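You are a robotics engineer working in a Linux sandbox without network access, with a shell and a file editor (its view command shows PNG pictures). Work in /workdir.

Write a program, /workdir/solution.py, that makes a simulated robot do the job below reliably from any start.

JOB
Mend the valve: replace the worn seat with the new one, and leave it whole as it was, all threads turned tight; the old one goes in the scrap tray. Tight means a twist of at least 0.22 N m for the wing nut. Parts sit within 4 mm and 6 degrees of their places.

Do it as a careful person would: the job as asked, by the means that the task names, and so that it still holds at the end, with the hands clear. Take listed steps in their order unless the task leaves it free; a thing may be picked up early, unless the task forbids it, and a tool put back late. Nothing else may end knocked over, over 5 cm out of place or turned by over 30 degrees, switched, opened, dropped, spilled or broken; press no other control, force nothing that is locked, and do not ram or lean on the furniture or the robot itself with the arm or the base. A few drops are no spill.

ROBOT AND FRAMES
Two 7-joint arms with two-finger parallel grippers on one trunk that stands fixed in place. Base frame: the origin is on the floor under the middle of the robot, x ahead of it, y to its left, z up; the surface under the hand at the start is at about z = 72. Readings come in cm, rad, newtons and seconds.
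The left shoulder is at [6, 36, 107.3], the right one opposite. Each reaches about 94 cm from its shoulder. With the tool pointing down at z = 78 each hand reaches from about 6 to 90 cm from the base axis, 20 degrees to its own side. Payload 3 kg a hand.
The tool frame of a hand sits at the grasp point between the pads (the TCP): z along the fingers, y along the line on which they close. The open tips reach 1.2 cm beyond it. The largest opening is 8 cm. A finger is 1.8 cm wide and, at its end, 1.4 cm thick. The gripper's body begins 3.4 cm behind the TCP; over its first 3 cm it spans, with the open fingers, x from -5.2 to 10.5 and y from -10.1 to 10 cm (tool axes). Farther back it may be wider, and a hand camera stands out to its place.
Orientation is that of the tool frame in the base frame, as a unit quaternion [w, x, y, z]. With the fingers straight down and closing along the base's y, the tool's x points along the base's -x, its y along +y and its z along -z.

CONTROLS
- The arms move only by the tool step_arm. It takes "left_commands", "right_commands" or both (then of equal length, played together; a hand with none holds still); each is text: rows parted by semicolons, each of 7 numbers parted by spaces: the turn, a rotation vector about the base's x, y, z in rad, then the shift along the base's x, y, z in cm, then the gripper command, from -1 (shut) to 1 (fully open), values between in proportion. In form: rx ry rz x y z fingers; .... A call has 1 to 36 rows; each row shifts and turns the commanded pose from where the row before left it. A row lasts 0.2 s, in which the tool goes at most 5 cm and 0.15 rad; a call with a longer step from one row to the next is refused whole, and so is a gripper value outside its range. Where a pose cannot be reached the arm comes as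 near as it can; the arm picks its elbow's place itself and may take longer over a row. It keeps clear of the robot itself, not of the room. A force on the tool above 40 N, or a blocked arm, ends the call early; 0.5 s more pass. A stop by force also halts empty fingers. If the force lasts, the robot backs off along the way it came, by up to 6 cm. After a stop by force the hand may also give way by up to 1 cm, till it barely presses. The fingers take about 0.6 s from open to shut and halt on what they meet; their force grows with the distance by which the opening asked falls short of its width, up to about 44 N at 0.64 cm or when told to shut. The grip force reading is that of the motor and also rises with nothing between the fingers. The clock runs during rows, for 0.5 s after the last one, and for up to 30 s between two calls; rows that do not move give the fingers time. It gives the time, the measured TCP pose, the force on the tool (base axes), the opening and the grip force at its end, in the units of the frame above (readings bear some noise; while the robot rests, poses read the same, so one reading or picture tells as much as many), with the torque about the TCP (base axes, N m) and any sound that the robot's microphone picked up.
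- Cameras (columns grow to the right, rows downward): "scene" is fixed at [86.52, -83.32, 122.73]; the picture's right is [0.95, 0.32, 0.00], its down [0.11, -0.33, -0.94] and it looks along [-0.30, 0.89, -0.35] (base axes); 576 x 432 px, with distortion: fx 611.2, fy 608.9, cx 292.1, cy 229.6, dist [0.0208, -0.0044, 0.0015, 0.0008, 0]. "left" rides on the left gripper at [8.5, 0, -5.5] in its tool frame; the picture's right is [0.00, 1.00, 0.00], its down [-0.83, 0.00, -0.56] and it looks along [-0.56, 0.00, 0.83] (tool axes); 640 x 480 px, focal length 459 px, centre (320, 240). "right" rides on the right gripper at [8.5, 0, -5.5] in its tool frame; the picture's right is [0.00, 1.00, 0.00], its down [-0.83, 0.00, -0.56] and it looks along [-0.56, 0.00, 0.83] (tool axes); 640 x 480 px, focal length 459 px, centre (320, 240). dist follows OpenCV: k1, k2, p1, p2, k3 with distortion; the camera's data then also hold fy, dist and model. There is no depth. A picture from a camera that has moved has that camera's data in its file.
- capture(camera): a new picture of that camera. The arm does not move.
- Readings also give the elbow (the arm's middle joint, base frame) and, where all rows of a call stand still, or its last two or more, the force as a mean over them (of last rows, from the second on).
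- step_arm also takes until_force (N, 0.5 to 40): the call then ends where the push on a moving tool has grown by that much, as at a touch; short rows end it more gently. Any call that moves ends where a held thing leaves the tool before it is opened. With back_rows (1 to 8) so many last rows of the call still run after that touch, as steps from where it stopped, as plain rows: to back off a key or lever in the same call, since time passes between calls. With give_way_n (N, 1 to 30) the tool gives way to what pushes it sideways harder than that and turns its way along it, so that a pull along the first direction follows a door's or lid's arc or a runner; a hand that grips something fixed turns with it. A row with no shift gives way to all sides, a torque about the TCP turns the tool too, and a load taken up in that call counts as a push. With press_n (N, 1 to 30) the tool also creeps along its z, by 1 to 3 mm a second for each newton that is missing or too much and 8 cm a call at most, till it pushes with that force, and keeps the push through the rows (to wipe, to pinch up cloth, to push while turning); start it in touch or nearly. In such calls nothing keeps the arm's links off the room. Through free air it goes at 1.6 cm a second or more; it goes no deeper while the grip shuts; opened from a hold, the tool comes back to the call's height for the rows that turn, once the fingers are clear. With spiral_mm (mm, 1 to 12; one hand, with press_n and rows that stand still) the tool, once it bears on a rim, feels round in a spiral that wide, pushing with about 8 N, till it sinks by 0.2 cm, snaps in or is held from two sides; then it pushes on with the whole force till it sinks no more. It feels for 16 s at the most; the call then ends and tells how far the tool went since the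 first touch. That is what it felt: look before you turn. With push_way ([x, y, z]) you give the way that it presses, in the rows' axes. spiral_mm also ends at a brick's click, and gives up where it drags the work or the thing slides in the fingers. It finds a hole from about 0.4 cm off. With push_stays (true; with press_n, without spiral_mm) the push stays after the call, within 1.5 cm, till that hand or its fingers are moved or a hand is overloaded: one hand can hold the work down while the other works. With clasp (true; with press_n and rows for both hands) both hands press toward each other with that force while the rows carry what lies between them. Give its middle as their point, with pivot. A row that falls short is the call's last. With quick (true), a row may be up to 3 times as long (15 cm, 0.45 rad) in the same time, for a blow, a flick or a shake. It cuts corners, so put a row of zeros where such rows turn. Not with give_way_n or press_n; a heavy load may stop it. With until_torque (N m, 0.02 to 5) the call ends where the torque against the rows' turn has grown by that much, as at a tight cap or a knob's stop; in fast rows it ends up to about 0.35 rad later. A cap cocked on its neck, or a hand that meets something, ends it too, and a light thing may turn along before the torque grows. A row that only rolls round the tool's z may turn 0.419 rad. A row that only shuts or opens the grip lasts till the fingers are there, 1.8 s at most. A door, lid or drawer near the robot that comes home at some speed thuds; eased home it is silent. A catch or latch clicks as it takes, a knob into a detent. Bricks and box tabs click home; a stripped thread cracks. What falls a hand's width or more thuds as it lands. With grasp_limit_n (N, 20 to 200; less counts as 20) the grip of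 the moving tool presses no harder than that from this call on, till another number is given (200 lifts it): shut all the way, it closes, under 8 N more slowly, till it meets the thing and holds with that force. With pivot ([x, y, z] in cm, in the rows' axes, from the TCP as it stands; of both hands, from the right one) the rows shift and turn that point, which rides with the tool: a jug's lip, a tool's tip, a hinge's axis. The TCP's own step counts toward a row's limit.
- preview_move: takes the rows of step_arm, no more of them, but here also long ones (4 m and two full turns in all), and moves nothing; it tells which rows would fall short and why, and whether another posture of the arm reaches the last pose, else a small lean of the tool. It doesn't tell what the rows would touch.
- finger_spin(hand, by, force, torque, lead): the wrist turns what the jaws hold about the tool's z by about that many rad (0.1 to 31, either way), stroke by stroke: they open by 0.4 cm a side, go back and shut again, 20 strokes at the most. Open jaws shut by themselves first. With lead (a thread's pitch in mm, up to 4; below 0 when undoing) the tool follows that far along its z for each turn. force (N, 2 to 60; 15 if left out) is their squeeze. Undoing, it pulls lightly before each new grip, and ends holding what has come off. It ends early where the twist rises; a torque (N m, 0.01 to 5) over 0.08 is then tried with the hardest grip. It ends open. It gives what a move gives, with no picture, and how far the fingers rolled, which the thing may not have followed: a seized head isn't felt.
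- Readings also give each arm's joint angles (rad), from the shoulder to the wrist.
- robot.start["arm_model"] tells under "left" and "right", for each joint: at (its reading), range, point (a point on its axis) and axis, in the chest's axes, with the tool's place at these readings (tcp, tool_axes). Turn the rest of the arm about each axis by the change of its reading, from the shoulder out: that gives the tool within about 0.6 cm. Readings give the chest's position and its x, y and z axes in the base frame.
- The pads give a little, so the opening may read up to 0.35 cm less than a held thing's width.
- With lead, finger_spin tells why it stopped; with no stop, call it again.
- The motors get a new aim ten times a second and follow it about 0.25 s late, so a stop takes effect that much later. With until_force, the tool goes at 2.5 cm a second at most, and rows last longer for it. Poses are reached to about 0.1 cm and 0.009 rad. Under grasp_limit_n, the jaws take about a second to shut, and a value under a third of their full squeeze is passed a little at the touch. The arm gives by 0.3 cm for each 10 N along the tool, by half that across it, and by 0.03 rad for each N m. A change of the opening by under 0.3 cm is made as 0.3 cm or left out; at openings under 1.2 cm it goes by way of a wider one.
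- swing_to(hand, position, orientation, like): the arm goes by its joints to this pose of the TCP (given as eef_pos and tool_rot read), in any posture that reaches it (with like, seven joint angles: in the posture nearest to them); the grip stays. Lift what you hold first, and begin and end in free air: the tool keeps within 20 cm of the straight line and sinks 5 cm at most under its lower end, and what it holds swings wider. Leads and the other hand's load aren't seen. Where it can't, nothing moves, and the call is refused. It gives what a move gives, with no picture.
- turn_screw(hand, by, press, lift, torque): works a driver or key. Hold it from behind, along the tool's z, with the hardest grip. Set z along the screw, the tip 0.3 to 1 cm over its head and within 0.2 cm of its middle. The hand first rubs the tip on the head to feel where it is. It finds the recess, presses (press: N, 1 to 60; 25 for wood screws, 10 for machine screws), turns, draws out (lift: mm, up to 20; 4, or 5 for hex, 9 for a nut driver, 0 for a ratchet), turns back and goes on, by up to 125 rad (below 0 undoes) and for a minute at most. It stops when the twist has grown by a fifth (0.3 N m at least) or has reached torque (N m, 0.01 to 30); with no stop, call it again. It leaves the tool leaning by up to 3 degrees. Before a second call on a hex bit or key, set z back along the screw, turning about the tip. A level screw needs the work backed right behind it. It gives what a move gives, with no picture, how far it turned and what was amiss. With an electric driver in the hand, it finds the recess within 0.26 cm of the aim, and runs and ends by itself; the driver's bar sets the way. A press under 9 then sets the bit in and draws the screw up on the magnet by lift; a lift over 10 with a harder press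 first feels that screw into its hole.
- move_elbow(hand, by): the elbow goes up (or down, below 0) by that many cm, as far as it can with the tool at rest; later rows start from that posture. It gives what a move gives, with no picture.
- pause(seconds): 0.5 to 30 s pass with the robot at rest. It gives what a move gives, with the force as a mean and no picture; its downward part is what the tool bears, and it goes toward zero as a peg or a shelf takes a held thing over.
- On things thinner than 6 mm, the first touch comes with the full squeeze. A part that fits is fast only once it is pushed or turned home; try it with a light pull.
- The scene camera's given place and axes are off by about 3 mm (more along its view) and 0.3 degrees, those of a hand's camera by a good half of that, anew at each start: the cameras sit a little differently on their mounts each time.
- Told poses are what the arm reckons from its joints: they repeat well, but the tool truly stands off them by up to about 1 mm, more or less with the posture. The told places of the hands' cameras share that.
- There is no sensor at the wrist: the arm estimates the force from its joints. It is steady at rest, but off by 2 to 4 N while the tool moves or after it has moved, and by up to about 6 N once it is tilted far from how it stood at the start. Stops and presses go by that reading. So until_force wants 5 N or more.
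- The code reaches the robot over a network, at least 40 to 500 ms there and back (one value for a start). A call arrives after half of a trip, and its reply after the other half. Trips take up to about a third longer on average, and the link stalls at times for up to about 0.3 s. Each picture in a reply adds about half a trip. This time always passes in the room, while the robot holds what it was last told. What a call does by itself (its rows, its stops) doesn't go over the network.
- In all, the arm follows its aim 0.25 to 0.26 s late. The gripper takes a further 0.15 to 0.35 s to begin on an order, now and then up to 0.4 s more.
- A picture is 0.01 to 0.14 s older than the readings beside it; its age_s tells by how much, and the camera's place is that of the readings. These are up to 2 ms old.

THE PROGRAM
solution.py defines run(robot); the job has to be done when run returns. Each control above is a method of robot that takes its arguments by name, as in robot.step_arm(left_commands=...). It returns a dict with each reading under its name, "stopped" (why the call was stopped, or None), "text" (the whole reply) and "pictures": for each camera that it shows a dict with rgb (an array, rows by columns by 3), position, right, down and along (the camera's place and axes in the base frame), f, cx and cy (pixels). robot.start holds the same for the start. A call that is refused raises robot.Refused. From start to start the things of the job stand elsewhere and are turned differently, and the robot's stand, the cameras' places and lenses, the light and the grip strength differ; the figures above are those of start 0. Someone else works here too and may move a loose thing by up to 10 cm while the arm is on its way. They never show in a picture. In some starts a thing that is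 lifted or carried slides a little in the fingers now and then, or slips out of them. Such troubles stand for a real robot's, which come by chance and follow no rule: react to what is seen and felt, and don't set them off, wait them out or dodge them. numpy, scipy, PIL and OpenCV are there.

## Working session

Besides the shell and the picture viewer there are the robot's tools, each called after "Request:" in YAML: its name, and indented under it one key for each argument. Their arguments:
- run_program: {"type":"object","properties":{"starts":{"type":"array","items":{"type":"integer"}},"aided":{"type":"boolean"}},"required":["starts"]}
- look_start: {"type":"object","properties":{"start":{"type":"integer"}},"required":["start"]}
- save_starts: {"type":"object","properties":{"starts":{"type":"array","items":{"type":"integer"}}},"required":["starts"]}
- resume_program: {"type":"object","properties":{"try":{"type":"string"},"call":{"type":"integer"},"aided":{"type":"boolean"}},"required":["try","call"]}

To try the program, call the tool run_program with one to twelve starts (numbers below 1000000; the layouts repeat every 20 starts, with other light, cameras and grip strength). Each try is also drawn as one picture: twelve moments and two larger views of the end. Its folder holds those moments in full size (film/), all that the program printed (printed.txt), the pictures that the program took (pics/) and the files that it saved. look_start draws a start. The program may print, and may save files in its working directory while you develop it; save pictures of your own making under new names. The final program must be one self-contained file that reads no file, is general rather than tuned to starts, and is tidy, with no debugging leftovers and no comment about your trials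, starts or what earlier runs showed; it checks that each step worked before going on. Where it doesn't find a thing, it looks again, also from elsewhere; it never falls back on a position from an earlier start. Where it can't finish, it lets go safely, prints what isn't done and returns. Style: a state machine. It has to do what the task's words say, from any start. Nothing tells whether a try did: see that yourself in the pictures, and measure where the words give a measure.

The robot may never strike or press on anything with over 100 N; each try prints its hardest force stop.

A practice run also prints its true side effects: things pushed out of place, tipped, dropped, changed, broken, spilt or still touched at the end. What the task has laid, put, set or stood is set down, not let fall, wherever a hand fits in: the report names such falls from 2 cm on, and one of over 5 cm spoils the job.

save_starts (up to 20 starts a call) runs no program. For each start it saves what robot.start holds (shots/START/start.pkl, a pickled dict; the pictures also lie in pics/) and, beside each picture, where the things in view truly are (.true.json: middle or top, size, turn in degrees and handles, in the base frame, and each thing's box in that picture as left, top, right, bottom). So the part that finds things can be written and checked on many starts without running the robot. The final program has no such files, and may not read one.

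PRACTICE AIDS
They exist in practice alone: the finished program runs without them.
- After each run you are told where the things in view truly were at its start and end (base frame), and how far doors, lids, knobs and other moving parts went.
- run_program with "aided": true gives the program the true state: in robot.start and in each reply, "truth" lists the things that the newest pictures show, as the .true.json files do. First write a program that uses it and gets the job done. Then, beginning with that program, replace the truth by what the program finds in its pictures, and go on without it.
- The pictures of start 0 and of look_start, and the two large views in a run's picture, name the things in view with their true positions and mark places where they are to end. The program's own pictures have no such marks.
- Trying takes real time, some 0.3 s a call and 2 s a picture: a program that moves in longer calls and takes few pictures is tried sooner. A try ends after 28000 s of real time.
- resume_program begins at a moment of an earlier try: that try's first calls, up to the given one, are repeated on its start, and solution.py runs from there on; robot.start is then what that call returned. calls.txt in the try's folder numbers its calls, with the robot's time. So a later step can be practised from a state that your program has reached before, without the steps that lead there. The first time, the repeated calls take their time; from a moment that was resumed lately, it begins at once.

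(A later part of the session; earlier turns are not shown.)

```bash
cd /workdir && cat src/30_vision.py
```

```text
# ------------------------------------------------------------------------------------ vision

CAMERA_DOUBT = vec(0.2, 0.2, 0.3, 0.004, 0.004, 0.004)
ON_BENCH = vec(0.4, 0.4, 0.05, 0.0, 0.0, 0.15)


def sample(image, px):
    """Image values at pixel positions of any array shape."""
    flat = np.asarray(px, np.float32).reshape(-1, 2)
    padded = np.zeros((len(flat) // 1000 + 1, 1000, 2), np.float32)
    padded.reshape(-1, 2)[:len(flat)] = flat
    values = cv2.remap(image, padded, None, cv2.INTER_LINEAR, borderMode=cv2.BORDER_REPLICATE)
    return values.reshape((-1,) + image.shape[2:])[:len(flat)].reshape(px.shape[:-1] + image.shape[2:])


def paint_maps(image):
    """How much each pixel looks like each paint, once the picture's colour cast is taken out."""
    image = image + 6
    some = image[::6, ::6].reshape(-1, 3)
    pale = some.min(1) / some.max(1)
    white = np.median(unit(some[pale >= np.median(pale)]), 0)
    hue, strength, _ = cv2.split(cv2.cvtColor((image / white).astype(np.float32), cv2.COLOR_RGB2HSV))
    maps = [np.clip((0.55 - strength) / 0.2, 0, 1)]
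    for middle, span, least in ((38, 19, 0.35), (358, 18, 0.2), (215, 28, 0.3)):
        maps.append(np.clip((strength - least) / 0.15, 0, 1) * (np.abs(wrap(hue - middle, 360)) < span))
    return np.dstack(maps).astype(np.float32)


class Shot:
    """One picture with its camera. A hand camera's told place is corrected by the hand's calibration."""

    def __init__(self, picture, hand=None):
        self.told = Pose(picture["position"], Rotation.from_matrix(
            np.column_stack([picture["right"], picture["down"], picture["along"]])).as_matrix())
        self.focal = vec(picture["f"], picture.get("fy", picture["f"]))
        self.centre = vec(picture["cx"], picture["cy"]) - 0.5
        self.dist = picture.get("dist")
        self.hand = hand
        self.fingers = [(finger_shape(hand.width), hand.pose)] if hand else []
        self.image = cv2.GaussianBlur(np.asarray(picture["rgb"], np.float32), (0, 0), 0.8)
        self.size = vec(*self.image.shape[1::-1])
        self.paints = paint_maps(self.image)
        self.gain = 1 / (cv2.GaussianBlur(self.image.mean(2), (0, 0), 4) + 0.3 * self.image.mean())
        gx, gy = (cv2.Sobel(self.image, cv2.CV_32F, *d) / 8 * self.gain[..., None] for d in ((1, 0), (0, 1)))
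        self.tensor = np.dstack([(gx * gx - gy * gy).mean(2), (2 * gx * gy).mean(2), (gx * gx + gy * gy).mean(2)])
        self.faint = max(0.012, 3.0 * math.sqrt(np.quantile(self.tensor[::4, ::4, 2], 0.35)))

    @property
    def camera(self):
        return self.told * self.hand.calibration if self.hand else self.told

    def project(self, points):
        q = self.camera.back(points)
        xy = q[..., :2] / np.maximum(q[..., 2:], 1e-3)
        if self.dist is not None:
            r2 = np.minimum(np.sum(xy ** 2, -1, keepdims=True), 2.0)
            xy = xy * (1 + self.dist[0] * r2 + self.dist[1] * r2 ** 2)
        return np.clip(self.centre + self.focal * xy, -1e4, 1e4)

    def on_plane(self, px, z):
        """Where the rays of these pixels meet the level z."""
        camera = self.camera
        xy = (np.asarray(px, float) - self.centre) / self.focal
        ray = np.concatenate([xy, np.ones(xy.shape[:-1] + (1,))], -1) @ camera.R.T
        return camera.p + ray * ((z - camera.p[2]) / np.minimum(ray[..., 2:], -1e-3))

    def inside(self, px, margin=4):
        return np.all((px > margin) & (px < self.size - 1 - margin), -1)

    def sees(self, points, others=()):
        """Which points lie in the picture with neither the fingers nor the other (shape, pose) pairs in front."""
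        shown = self.inside(self.project(points))
        eye = self.camera.p
        for shape, pose in list(others) + self.fingers:
            if shown.any():
                shown[shown] = ~shape.hides(pose.back(points[shown]), pose.back(eye))
        return shown

    def outline(self, shape, pose, others=()):
        """The edge points in view, their pixels, their normals there, and the share of the outline that they are."""
        points, tangents = shape.outline(pose.back(self.camera.p))
        points, tangents = pose(points), tangents @ pose.R.T
        shown = self.sees(points, others)
        points, px = points[shown], self.project(points[shown])
        normals = unit(self.project(points + 0.01 * tangents[shown]) - px)[:, ::-1] * (1, -1)
        return points, px, normals, shown.sum() / max(len(shown), 1)

    def skin(self, shape, pose, others=()):
        """Some skin points in view whose paint is known, and that paint."""
        chosen = np.flatnonzero(shape.paints != ANY)
        chosen = chosen[::len(chosen) // 200 + 1]
        points = pose(shape.skin[chosen])
        shown = self.sees(points, [(shape, pose)] + list(others))
        return points[shown], shape.paints[chosen[shown]]

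    def agreement(self, px, normals, tensor=None):
        """0 to 1 for each pixel: how clearly an edge with that normal runs there."""
        t = sample(self.tensor if tensor is None else tensor, px)
        nx, ny = normals[..., 0], normals[..., 1]
        match = np.clip((t[..., 0] * (nx * nx - ny * ny) + t[..., 1] * 2 * nx * ny) / (t[..., 2] + 1e-9), 0, 1)
        return match * match * match * t[..., 2] / (t[..., 2] + self.faint ** 2)

    def likeness(self, points, paints):
        """0 to 1: how well the colours at these points agree with the paint that agrees least."""
        seen = sample(self.paints, self.project(points))
        shares = [seen[..., paints == p, p].mean(-1) for p in np.unique(paints) if np.sum(paints == p) > 3]
        return np.clip(np.min(shares, 0) / 0.55, 0.1, 1) if shares else np.ones(points.shape[:-2])

    def nearest_edges(self, px, normals, reach):
        """Offset along each normal to the likeliest edge within reach, and a weight for it."""
        steps = np.arange(-reach - 1, reach + 1.01, 0.5)
        line = px[:, None] + steps[:, None] * normals[:, None]
        beside = (normals[:, ::-1] * (1.2, -1.2))[:, None]
        profile = sum(sample(self.image, line + k * beside) for k in (-1, 0, 1)) / 3
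        slope = np.sqrt(np.mean((profile[:, 2:] - profile[:, :-2]) ** 2, -1)) * sample(self.gain, px)[:, None]
        before, here, after = slope[:, :-2], slope[:, 1:-1], slope[:, 2:]
        steps = steps[2:-2]
        merit = np.sqrt(here) * np.exp(-0.9 * (steps / reach) ** 2) * ((here >= before) & (here > after))
        best = np.arange(len(px)), merit.argmax(1)
        before, here, after = before[best], here[best], after[best]
        offset = steps[best[1]] + 0.25 * np.clip((after - before) / np.maximum(2 * here - before - after, 1e-9), -1, 1)
        return offset, (merit[best] > 0) * here ** 2 / (here ** 2 + (2 * self.faint) ** 2)


class Fit:
    """A pose, and how well the pictures bear it out (0 to 1)."""

    def __init__(self, pose=None, score=0.0):
        self.pose, self.score = pose, score


def best_of(fits):
    return max(fits, key=lambda fit: fit.score, default=Fit())


def judge(shots, shape, pose, others=()):
    total = count = in_view = 0.0
    for shot in shots:
        _, px, normals, share = shot.outline(shape, pose, others)
        marks = np.max([shot.agreement(px + k * normals, normals) for k in (-0.7, 0, 0.7)], 0)
        total += marks.sum() * shot.likeness(*shot.skin(shape, pose, others))
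        count += len(px)
        in_view += share
    return Fit(pose, total / (count + 5) * min(1.0, in_view / 0.4))


def refine(shots, shape, pose, spread, others=(), axes=np.eye(3), about=None, reaches=(5, 3, 2, 2), hand=None):
    """Fit the pose of a shape to the edges in the shots.

    spread is the doubt in shift and turn along the given axes. With a hand, the mounting
    error of its camera is fitted along with the pose.
    """
    about = pose.back(pose.p if about is None else about)
    spread = np.maximum(np.concatenate([spread, CAMERA_DOUBT * (hand is not None)]), 1e-6)
    total = np.zeros(12)
    if hand:
        total[6:] = np.concatenate([hand.calibration.p, rotvec(hand.calibration.R)])
    for reach in reaches:
        centre = pose(about)
        rows, offsets, weights = [], [], []
        for shot in shots:
            points, px, normals, _ = shot.outline(shape, pose, others)
            offset, weight = shot.nearest_edges(px, normals, reach)
            camera = shot.camera
            q = camera.back(points)
            n = normals * shot.focal / q[:, 2:]
            local = np.column_stack([n, -np.sum(n * q[:, :2], 1) / q[:, 2]])
            pull = local @ camera.R.T
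            rows.append(np.hstack([pull @ axes, np.cross(points - centre, pull) @ axes, -local, -np.cross(q, local)]))
            offsets.append(offset)
            weights.append(weight)
        rows, offsets, weights = np.vstack(rows), np.concatenate(offsets), np.concatenate(weights)
        step = np.zeros(12)
        for scale in (reach / 2, reach / 3, reach / 4, reach / 4):
            w = 0.15 * weights / (1 + ((offsets - rows @ step) / scale) ** 2)
            step = np.linalg.solve(rows.T @ (rows * w[:, None]) + np.diag(spread ** -2),
                                   rows.T @ (w * offsets) - total / spread ** 2)
        total += step
        pose = pose.turned(axes @ step[3:6], centre).shifted(axes @ step[:3])
        if hand:
            hand.calibration = hand.calibration * Pose(step[6:9], turn(step[9:]))
    return judge(shots, shape, pose, others)


def grid(a, b, step):
    """Shifts that fill the parallelogram from -a - b to a + b."""
    spans = [np.linspace(-1, 1, 2 * round(np.linalg.norm(v) / step) + 1) for v in (a, b)]
    return (spans[0][:, None, None] * a + spans[1][None, :, None] * b).reshape(-1, 3)


def sweep(shot, shape, poses, a, b, step, others=(), keep=3):
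    """The few best of these poses, each tried at all shifts in the parallelogram of a and b."""
    shifts = grid(a, b, step)
    blur = 0.45 * step * shot.focal[0] / np.linalg.norm(poses[0].p - shot.camera.p)
    tensor = cv2.GaussianBlur(shot.tensor, (0, 0), min(blur, 6.0))
    fits = []
    for pose in poses:
        points, _, normals, share = shot.outline(shape, pose, others)
        if share < 0.15:
            continue
        every = len(points) // 120 + 1
        px = shot.project(points[::every] + shifts[:, None])
        marks = (shot.agreement(px, normals[::every], tensor) * shot.inside(px, 1)).mean(1) * min(1.0, share / 0.4)
        top = np.argsort(-marks)[:60]
        skin, paints = shot.skin(shape, pose, others)
        marks = marks[top] * shot.likeness(skin + shifts[top, None], paints)
        for _ in range(2):
            best = marks.argmax()
            fits.append(Fit(pose.shifted(shifts[top[best]]), marks[best]))
            marks[np.linalg.norm(shifts[top] - shifts[top[best]], axis=1) < 2 * step] = 0
    return [fit.pose for fit in sorted(fits, key=lambda fit: -fit.score)[:keep]]


def turns_of(shape, pose, step):
    """The pose turned about the vertical, in steps that move the shape's rim by about twice so much."""
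    count = max(1, round(shape.period * shape.radius / (2 * step)))
    return [pose.turned(UP * k * shape.period / count, pose.p) for k in range(count)]


def clues(shot, shape, near, within, others, most):
    """Places on the level of near where the picture shows the shape's paint or, if it is grey, any edges."""
    mask = shot.tensor[..., 2] > (2 * shot.faint) ** 2 if shape.cue == GREY else shot.paints[..., shape.cue] > 0.5
    px = np.argwhere(mask[::2, ::2])[:, ::-1] * 2
    px = px[shot.sees(shot.on_plane(px, near[2]), others)]
    points = shot.on_plane(px, near[2] + shape.skin[shape.paints == shape.cue, 2].mean())
    points = points[np.hypot(*(points - near)[:, :2].T) < within]
    for _ in range(most):
        if len(points) < 12:
            return
        some = points[::len(points) // 300 + 1]
        close = np.linalg.norm(some[:, None] - some, axis=2) < 1.3 * shape.radius
        middle = some[close[close.sum(1).argmax()]].mean(0)
        yield vec(*middle[:2], near[2])
        points = points[np.linalg.norm(points - middle, axis=1) > 1.2 * shape.radius]


def search(shots, shape, near, within, others=(), enough=0.55):
    """The best fit of a shape that stands on the level of near, no farther from it than within."""
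    step = 0.15 + 0.035 * shape.radius
    span = 1.0 + 0.6 * shape.radius
    best = Fit()
    for shot in shots:
        for place in clues(shot, shape, near, within, others, 10 if shape.cue == GREY else 4):
            poses = sweep(shot, shape, turns_of(shape, Pose(place), step), vec(span, 0, 0), vec(0, span, 0), step, others)
            for pose in poses:
                fit = refine([shot], shape, pose, ON_BENCH, others)
                fit.score *= min(1.0, 0.15 + shot.outline(shape, fit.pose, others)[3])
                best = best_of([best, fit])
            if best.score > enough:
                return best
    return best


def search_leaflet(shots, shape, near, others):
    """The best fit of the leaflet, whose foot is one of the long straight edges on the bench."""
    feet = []
    for shot in shots:
        lines = cv2.createLineSegmentDetector().detect(shot.image.mean(2).astype(np.uint8))[0]
        for px in [] if lines is None else lines.reshape(-1, 2, 2):
            a, b = shot.on_plane(px, near[2])
            if apart(a, b) > 5 and apart(*px) > 50 and apart((a + b) / 2, near) < 42:
                feet.append((apart(*px), shot, a, b))
    fits = []
    for _, shot, a, b in sorted(feet, key=lambda foot: -foot[0])[:40]:
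        along = unit(b - a) * np.sign(np.cross(b - a, a - near)[2])
        if abs(np.cross(along, a - near)[2]) > 5:
            poses = [Pose.upright((a + b) / 2 + k * along, bearing(along)) for k in (-16, -8, 0, 8, 16)]
            for pose in sweep(shot, shape, poses, 4 * along, 0.4 * np.cross(UP, along), 0.4, others, keep=1):
                fits.append(refine([shot], shape, pose, ON_BENCH, others, reaches=(5, 3)))
    fits.sort(key=lambda fit: -fit.score)
    return best_of(refine(shots, shape, fit.pose, ON_BENCH, others) for fit in fits[:6])
```

```bash
cd /workdir && cat src/40_hand.py src/50_bench.py
```

```text
# --------------------------------------------------------------------------------------- hands

TIP = 1.19
HAND_BLOCKS = np.array([
    ((-2.5, -10.2, -6.0), (2.5, 10.2, -3.4)), ((-3.2, -10.4, -10.5), (3.2, 10.4, -6.0)),
    ((-5.3, -2.2, -8.1), (-3.0, 2.2, -4.1)), ((7.0, -1.4, -8.3), (10.8, 1.4, -4.6)),
    ((2.0, -0.7, -10.0), (8.0, 0.7, -6.2)), ((-4.6, -9.0, -16.0), (4.6, 9.0, -10.0)),
    ((-5.0, -5.0, -29.0), (5.0, 5.0, -15.0))])
EYE, GAZE = vec(8.5, 0, -5.5), vec(-0.487, 0, 0.873)


class Trouble(Exception):
    """A step did not work out as it should."""


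class Lost(Trouble):
    """The part is no longer between the fingers."""


def attitude(heading, pitch=0.0):
    """Fingers down and the camera looking toward heading; pitch tips the fingers that way too."""
    return turn(UP * heading) @ turn((0, -pitch, 0)) @ np.diag([-1.0, 1.0, -1.0])


def heading_of(tool):
    return bearing(-tool.R[:, 0])


def viewpoint(target, height, heading, pitch=0.0):
    """The tool pose that has the camera so high over the target, with that in the clear part of the picture."""
    R = attitude(heading, pitch)
    return Pose(target - R @ (EYE - height / (R[2] @ GAZE) * GAZE), R)


def gap_to_blocks(points, blocks):
    outside = np.maximum(np.maximum(blocks[:, 0] - points[:, None], points[:, None] - blocks[:, 1]), 0)
    return math.sqrt(np.min(np.einsum("pbk,pbk->pb", outside, outside), initial=100.0))


class Hand:
    """One arm. pose is where the tool is, aim where it has been sent, and hold the held part's pose in the tool."""

    def __init__(self, robot, side):
        self.robot, self.side = robot, side
        self.mirror = 1 if side == "right" else -1
        model = robot.start["arm_model"][side]
        joints = np.array(model["point"])
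        self.shoulder = vec(*robot.start["chest position"]) + joints[1] @ np.array(robot.start["chest axes"])
        self.span = np.linalg.norm(joints[3] - joints[1]) + np.linalg.norm(joints[5] - joints[3])
        reach = vec(*model["tcp"]) - joints[5]
        self.length = abs(reach @ model["axis"][6])
        self.offset = math.sqrt(reach @ reach - self.length ** 2)
        self.roll_middle, self.roll_play = np.mean(model["range"][6]), np.ptp(model["range"][6]) / 2
        self.calibration = Pose()
        self.part = self.hold = None
        self._read(robot.start)
        self.aim, self.opening = self.pose, min(self.width, 8.0)

    def _read(self, reply):
        def reading(name):
            return np.array(reply[f"{self.side}_{name}"], float)

        self.pose = Pose(reading("eef_pos"), Rotation.from_quat(np.roll(reading("tool_rot"), -1)).as_matrix())
        self.width, self.force, self.twist = float(reading("grip_width")), reading("ft_force"), reading("moment")[2]
        if self.part:
            self.part.pose = self.pose * self.hold

    def look(self):
        return Shot(self.robot.capture(camera=self.side)["pictures"][self.side], self)

    def wrist(self, tool):
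        """The wrist's middle for this tool pose, with x pointing from the tool's axis back to the arm."""
        along = tool.R[:, 2]
        top = tool.p - self.length * along
        across = unit(np.cross(along, self.shoulder - top))
        inward = np.cross(across, along)
        return Pose(top + self.offset * inward, np.column_stack([inward, across, along]))

    def roll(self, tool):
        """How far the last joint is from the middle of its range; it grows with the heading."""
        x, y, _ = self.wrist(tool).R[:, 0] @ tool.R
        return wrap(math.atan2(y, x) + self.mirror * self.roll_middle)

    def spare_reach(self, tool):
        return self.span - np.linalg.norm(self.wrist(tool).p - self.shoulder)

    def reaches(self, tool):
        return (self.spare_reach(tool) > 0.4 and abs(self.roll(tool)) < self.roll_play - 0.3
                and apart(tool.p, self.shoulder) > 28)

    def clearance(self, tool, opening, cloud, level_z):
        """The least room between the hand at this pose and the points or the bench. Its very tips are left out."""
        fingers = np.array([((-1.1, opening / 2, z0), (1.1, opening / 2 + thick, z1))
                            for z0, z1, thick in ((0, 0.6, 1.9), (-1, 0, 2.4), (-3.4, -1, 2.8))])
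        cloud = cloud[(cloud[:, 2] > tool.p[2] - 5) & (np.linalg.norm(cloud - tool((0, 0, -10)), axis=1) < 28)]
        local, wrist = tool.back(cloud), self.wrist(tool).back(cloud)
        near = local[np.linalg.norm(local[:, :2], axis=1) < 15]
        sinks = np.minimum(HAND_BLOCKS[:, 0] * tool.R[2], HAND_BLOCKS[:, 1] * tool.R[2]).sum(1)
        return min(gap_to_blocks(near, HAND_BLOCKS),
                   gap_to_blocks(np.column_stack([near[:, 0], np.abs(near[:, 1]), near[:, 2]]), fingers),
                   np.maximum(np.hypot(wrist[:, 0], wrist[:, 2]) - 5.3, np.abs(wrist[:, 1]) - 10).min(initial=10.0),
                   tool.p[2] + sinks.min() - level_z)

    def route(self, start, goal, stride=3.0, swing=0.14):
        """Poses, one for each row, from start to goal; the tool turns the way that the wrist can go."""
        spin = self.roll(goal) - self.roll(start) + wrap(bearing(goal.p - self.shoulder) - bearing(start.p - self.shoulder))
        spin += wrap(heading_of(goal) - heading_of(start) - spin)
        lean = rotvec(turn(-UP * spin) @ goal.R @ start.R.T)
        rows = math.ceil(max(np.linalg.norm(goal.p - start.p) / stride, (abs(spin) + np.linalg.norm(lean)) / swing, 1))
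        return [Pose(start.p + t * (goal.p - start.p), turn(UP * spin * t) @ turn(lean * t) @ start.R)
                for t in np.arange(1, rows + 1) / rows]

    def play(self, path, openings=None, **until):
        """Lead the tool through the poses. Returns why it was stopped on the way, if it was."""
        openings = openings or [self.opening] * len(path)
        stopped = None
        for first in range(0, len(path), 36):
            poses = [self.aim] + path[first:first + 36]
            rows = [(*rotvec(b.R @ a.R.T), *(b.p - a.p), opening / 4 - 1)
                    for a, b, opening in zip(poses, poses[1:], openings[first:])]
            text = "; ".join(" ".join(f"{value:.5f}" for value in row) for row in rows)
            reply = self.robot.step_arm(**{f"{self.side}_commands": text}, **until)
            self._read(reply)
            self.aim, self.opening, stopped = poses[-1], openings[first + len(rows) - 1], reply["stopped"]
            if stopped:
                self.aim = self._nearest_on(poses)
                break
        if self.part and abs(self.width - self.part.width) > 0.4:
            self._read(self.robot.pause(seconds=1.0))
            if self.width < 0.15:
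                raise Lost(f"the {self.part.name} slipped out of the fingers")
        return stopped

    def _nearest_on(self, poses):
        """Where a stopped move leaves the aim: on its way, as far along as the tool got."""
        def step(a, b):
            return np.concatenate([b.p - a.p, 10 * rotvec(b.R @ a.R.T)])

        options = []
        for a, b in zip(poses, poses[1:]):
            way, got = step(a, b), step(a, self.pose)
            part = way * np.clip(way @ got / (way @ way + 1e-9), 0, 1)
            options.append((np.linalg.norm(got - part), Pose(a.p + part[:3], turn(part[3:] / 10) @ a.R)))
        miss, aim = min(options, key=lambda option: option[0])
        return aim if miss < 0.5 else self.pose

    def trust_reading(self, share=0.5):
        """With no load on the tool, what it is off by is an error of the aim."""
        self.aim = self.aim.turned(share * rotvec(self.pose.R @ self.aim.R.T), self.aim.p)
        self.aim = self.aim.shifted(share * (self.pose.p - self.aim.p))

    def follow(self, path, opening=None):
        """Go along a path through free air, and make sure that the tool got to its end."""
        stopped = self.play(path, None if opening is None else [opening] * len(path))
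        if stopped or np.linalg.norm(self.pose.p - self.aim.p) > 1.0:
            self.aim = self.aim if stopped else self.pose
            raise Trouble(f"the {self.side} hand did not get through ({stopped or 'out of reach'})")
        self.trust_reading()

    def move(self, goal, stride=3.0):
        self.follow(self.route(self.aim, goal, stride))

    def settle(self, goal):
        """Move to a pose close by, unless the tool is there to a hair."""
        for _ in range(3):
            if np.linalg.norm(self.pose.p - goal.p) > 0.12 or np.linalg.norm(rotvec(self.pose.R @ goal.R.T)) > 0.015:
                self.move(goal, 2.0)

    def feel(self, goal, force=6.0, gently=0.0):
        """Go to the goal, the last stretch gently. True if something stopped the tool."""
        way = goal.p - self.aim.p
        slow = goal.shifted(-unit(way) * min(gently, np.linalg.norm(way)))
        path = self.route(self.aim, slow, 0.48) + (self.route(slow, goal, 0.12) if gently else [])
        return bool(self.play(path, until_force=force))

    def rise(self, by, force=15.0):
        return self.feel(self.aim.shifted(UP * by), force)

    def grip(self, opening):
        self.play([self.aim] * 2, [opening] * 2)


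# --------------------------------------------------------------------------------------- bench

CELL, CELLS = 0.5, 161
HEADINGS = np.arange(36) * PI / 18


class Bench:
    """What is known of the valve and of all that stands around it, and where a hand has room."""

    def __init__(self):
        self.valve = Thing("valve", body_shape())
        self.tray = Thing("scrap tray", tray_shape())
        self.leaflet = Thing("leaflet", leaflet_shape())
        self.worn = Part("worn seat", seat_shape(GREY), (0, 0, 4.5), 1.42, 4.1)
        self.new = Part("new seat", seat_shape(BLUE), (0, 0, 4.5), 1.42, 4.1)
        self.new.place = "bench"
        self.cover = Part("cover", cover_shape(), (0, 0, 10.3), 3.5, 3.5, across=PI / 2)
        self.nuts = [Nut("first wing nut", -1), Nut("second wing nut", 1)]
        self.stack = [Part("poppet", poppet_shape(), (0, 0, 5.3), 4.6, 1.15),
                      Part("barrel", barrel_shape(), (0, 0, 4.5), 4.6, 5.5),
                      Part("stem guide", guide_shape(), (0, 0, 9.0), 1.87, 5.5), self.cover] + self.nuts
        self.parts = [self.worn, self.new] + self.stack
        self.whole = body_shape()
        for part in self.stack[1:4]:
            self.whole.stack(part.shape, part.home.p[2])
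        self.cells = self.bare = None

    @property
    def level(self):
        return self.valve.pose.p[2]

    def things(self, *but):
        return [thing for thing in [self.valve, self.tray, self.leaflet] + self.parts if thing.pose and thing not in but]

    def bodies(self, *but):
        return [(thing.shape, thing.pose) for thing in self.things(*but)]

    def cloud(self, *but):
        return np.vstack([pose(shape.skin) for shape, pose in self.bodies(*but)] + [np.zeros((0, 3))])

    def home(self, part):
        return self.valve.pose * part.home

    def is_home(self, part):
        off = part.pose.p - self.home(part).p
        return math.hypot(*off[:2]) < 0.33 and abs(off[2]) < 0.25 and part.pose.tilt < 0.08

    def place_valve(self, pose):
        """Take the valve, still whole, to stand there, and all else to stand on the same level."""
        for thing in self.things():
            thing.pose = thing.pose.shifted(UP * (pose.p[2] - self.level))
        self.valve.pose = pose
        for part in self.parts:
            if part.place == "valve":
                part.pose = Pose(self.home(part).p, part.pose.R if part.pose and part in self.nuts else pose.R)

    def in_tray(self, point):
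        return bool(self.tray.pose and np.all(np.abs(self.tray.pose.back(point)[:2]) < (4.7, 5.7)))

    def cells_in(self, shot):
        """Which cells the picture shows, which of all look grey in it, and their pixels."""
        seen = shot.sees(self.cells.reshape(-1, 3), self.bodies()).reshape(CELLS, CELLS)
        px = shot.project(self.cells)
        return ndimage.binary_erosion(seen, iterations=2), sample(shot.paints, px)[..., GREY] > 0.5, px

    def map_bare(self, shots):
        """Mark the cells that show as plain bench, with no edge between them and the valve."""
        steps = (np.arange(CELLS) - CELLS // 2) * CELL
        self.cells = self.valve.pose(np.dstack([*np.meshgrid(steps, steps, indexing="ij"), np.zeros((CELLS, CELLS))]))
        plain, marked = np.zeros((2, CELLS, CELLS), bool)
        for shot in shots:
            seen, grey, px = self.cells_in(shot)
            shade = cv2.medianBlur(np.log(sample(cv2.GaussianBlur(shot.image, (0, 0), 2), px) + 12), 3)
            slope = np.sqrt(sum(cv2.Sobel(shade, cv2.CV_32F, *d) ** 2 for d in ((1, 0), (0, 1))).mean(2)) / 8
            even = grey & (slope < 0.03)
            plain |= seen & even
            marked |= seen & ~even
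        labels, _ = ndimage.label(ndimage.binary_erosion(plain & ~marked, iterations=2))
        beside = labels[np.linalg.norm(self.cells - self.valve.pose.p, axis=2) < 13]
        self.bare = ndimage.binary_dilation(np.isin(labels, beside[beside > 0]), iterations=2)

    def clutter(self, shot, part, pose):
        """The cells under and round the part at this pose where the picture shows colour or sharp edges."""
        seen, grey, px = self.cells_in(shot)
        sharp = sample(cv2.dilate(shot.tensor[..., 2], np.ones((9, 9))), px) > max(0.045, 2 * shot.faint) ** 2
        under = np.zeros_like(self.bare)
        under[self.cell_of(pose(part.shape.skin))] = True
        return ndimage.binary_dilation(under, iterations=4) & self.bare & seen & (sharp | ~grey)

    def cell_of(self, points):
        index = np.rint(self.valve.pose.back(points)[..., :2] / CELL).astype(int) + CELLS // 2
        return tuple(np.moveaxis(index.clip(0, CELLS - 1), -1, 0))

    def spots(self, part):
        """Poses on the bare bench with room for the part, the handiest first."""
        clear = np.ones_like(self.bare)
        clear[self.cell_of(self.cloud(part))] = False
        edge = ndimage.distance_transform_edt(self.bare) * CELL
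        room = np.minimum(edge + 1.5, ndimage.distance_transform_edt(clear) * CELL)
        places = self.cells[::3, ::3][room[::3, ::3] > 4]
        cost = 0.1 * np.linalg.norm(places - self.valve.pose.p, axis=1) + 0.3 * np.maximum(8 - edge[self.cell_of(places)], 0)
        if part.shape.height > 4:
            for thing in (self.new, self.tray):
                if thing.pose and thing is not part:
                    cost += 0.4 * np.maximum(14 - np.linalg.norm(places - thing.pose.p, axis=1), 0)
        found = []
        for yaw in self.valve.pose.yaw + np.arange(6) * PI / 6 if part is self.cover else [part.pose.yaw]:
            least = room[self.cell_of(places[:, None] + Pose.upright((0, 0, 0), yaw)(part.shape.skin[::7]))].min(1)
            found += [(c + 0.6 * max(5.5 - r, 0), p, yaw) for c, r, p in zip(cost, least, places) if r > 2.5]
        return [Pose.upright(p, yaw) for _, p, yaw in sorted(found, key=lambda spot: spot[0])]

    def strain(self, hand, tool, opening, cloud):
        """How awkward it is for the hand to come down to this pose; infinite if it cannot."""
        room = 2.5
        for rise in (0, 2, 5, 9):
            raised = tool.shifted(UP * rise)
            if room < 0.3 or not hand.reaches(raised):
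                return math.inf
            room = min(room, hand.clearance(raised, opening, cloud, self.level))
        return (1.5 * (2.5 - room) + 0.4 * abs(hand.roll(tool) - hand.roll(hand.aim))
                + 0.5 * max(2.5 - hand.spare_reach(tool), 0) + max(abs(hand.roll(tool)) - 2.0, 0))

    def grasps(self, hand, part, pitch):
        """Tool poses that take the part with this pitch, each with its strain, the easiest first."""
        cloud = self.cloud(part)
        point = part.pose((0, 0, part.grip)) + UP * max(TIP * math.cos(pitch) + abs(math.sin(pitch)) - TIP, 0)
        headings = HEADINGS if part.across is None else part.pose.yaw + part.across + vec(0, PI)
        tools = [Pose(point, attitude(heading, pitch)) for heading in headings]
        return feasible((self.strain(hand, tool, part.opening, cloud), tool) for tool in tools)

    def placings(self, hand, part, hold, target, period):
        """Poses of the part that match the target up to turns by period, each with its strain, the easiest first."""
        cloud = self.cloud(part)
        spins = np.arange(0, 2 * PI - 0.01, period) if period else HEADINGS
        poses = [target.turned(UP * spin, target.p) for spin in spins]
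        return feasible((self.strain(hand, pose * hold.inverse(), part.opening, cloud) + 2.0 * bool(period and spin), pose)
                        for pose, spin in zip(poses, spins))

    def room_along(self, hand, path, opening):
        """The least room that the hand and its load have along the path."""
        cloud = self.cloud(hand.part)
        room = math.inf
        for tool in path:
            room = min(room, hand.clearance(tool, opening, cloud, self.level) - 0.6)
            if hand.part:
                skin, pose = hand.part.shape.skin, tool * hand.hold
                room = min(room, gap_to_blocks(pose.back(cloud), np.array([(skin.min(0), skin.max(0))])),
                           pose(skin)[:, 2].min() - self.level - 2.0)
            if room < 1.2:
                break
        return room

    def travel(self, hand, goal, opening=None):
        """Bring the hand to the goal: straight if the way is free, else over the top of things."""
        start, widest = hand.aim, max(hand.opening, opening or 0, hand.width)
        path = hand.route(start, goal)
        if self.room_along(hand, [start] + path, widest) < 1.2:
            for z in max(start.p[2], goal.p[2]) + np.arange(0, 36, 1.5):
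                up, over = (pose.shifted(UP * (z - pose.p[2])) for pose in (start, goal))
                across = [up] + hand.route(up, over) + [over]
                if self.room_along(hand, across, widest) >= 1.2:
                    break
            path = hand.route(start, up) + across + hand.route(over, goal)
        hand.follow(path, opening)


def feasible(options):
    return sorted((option for option in options if option[0] < math.inf), key=lambda option: option[0])
```

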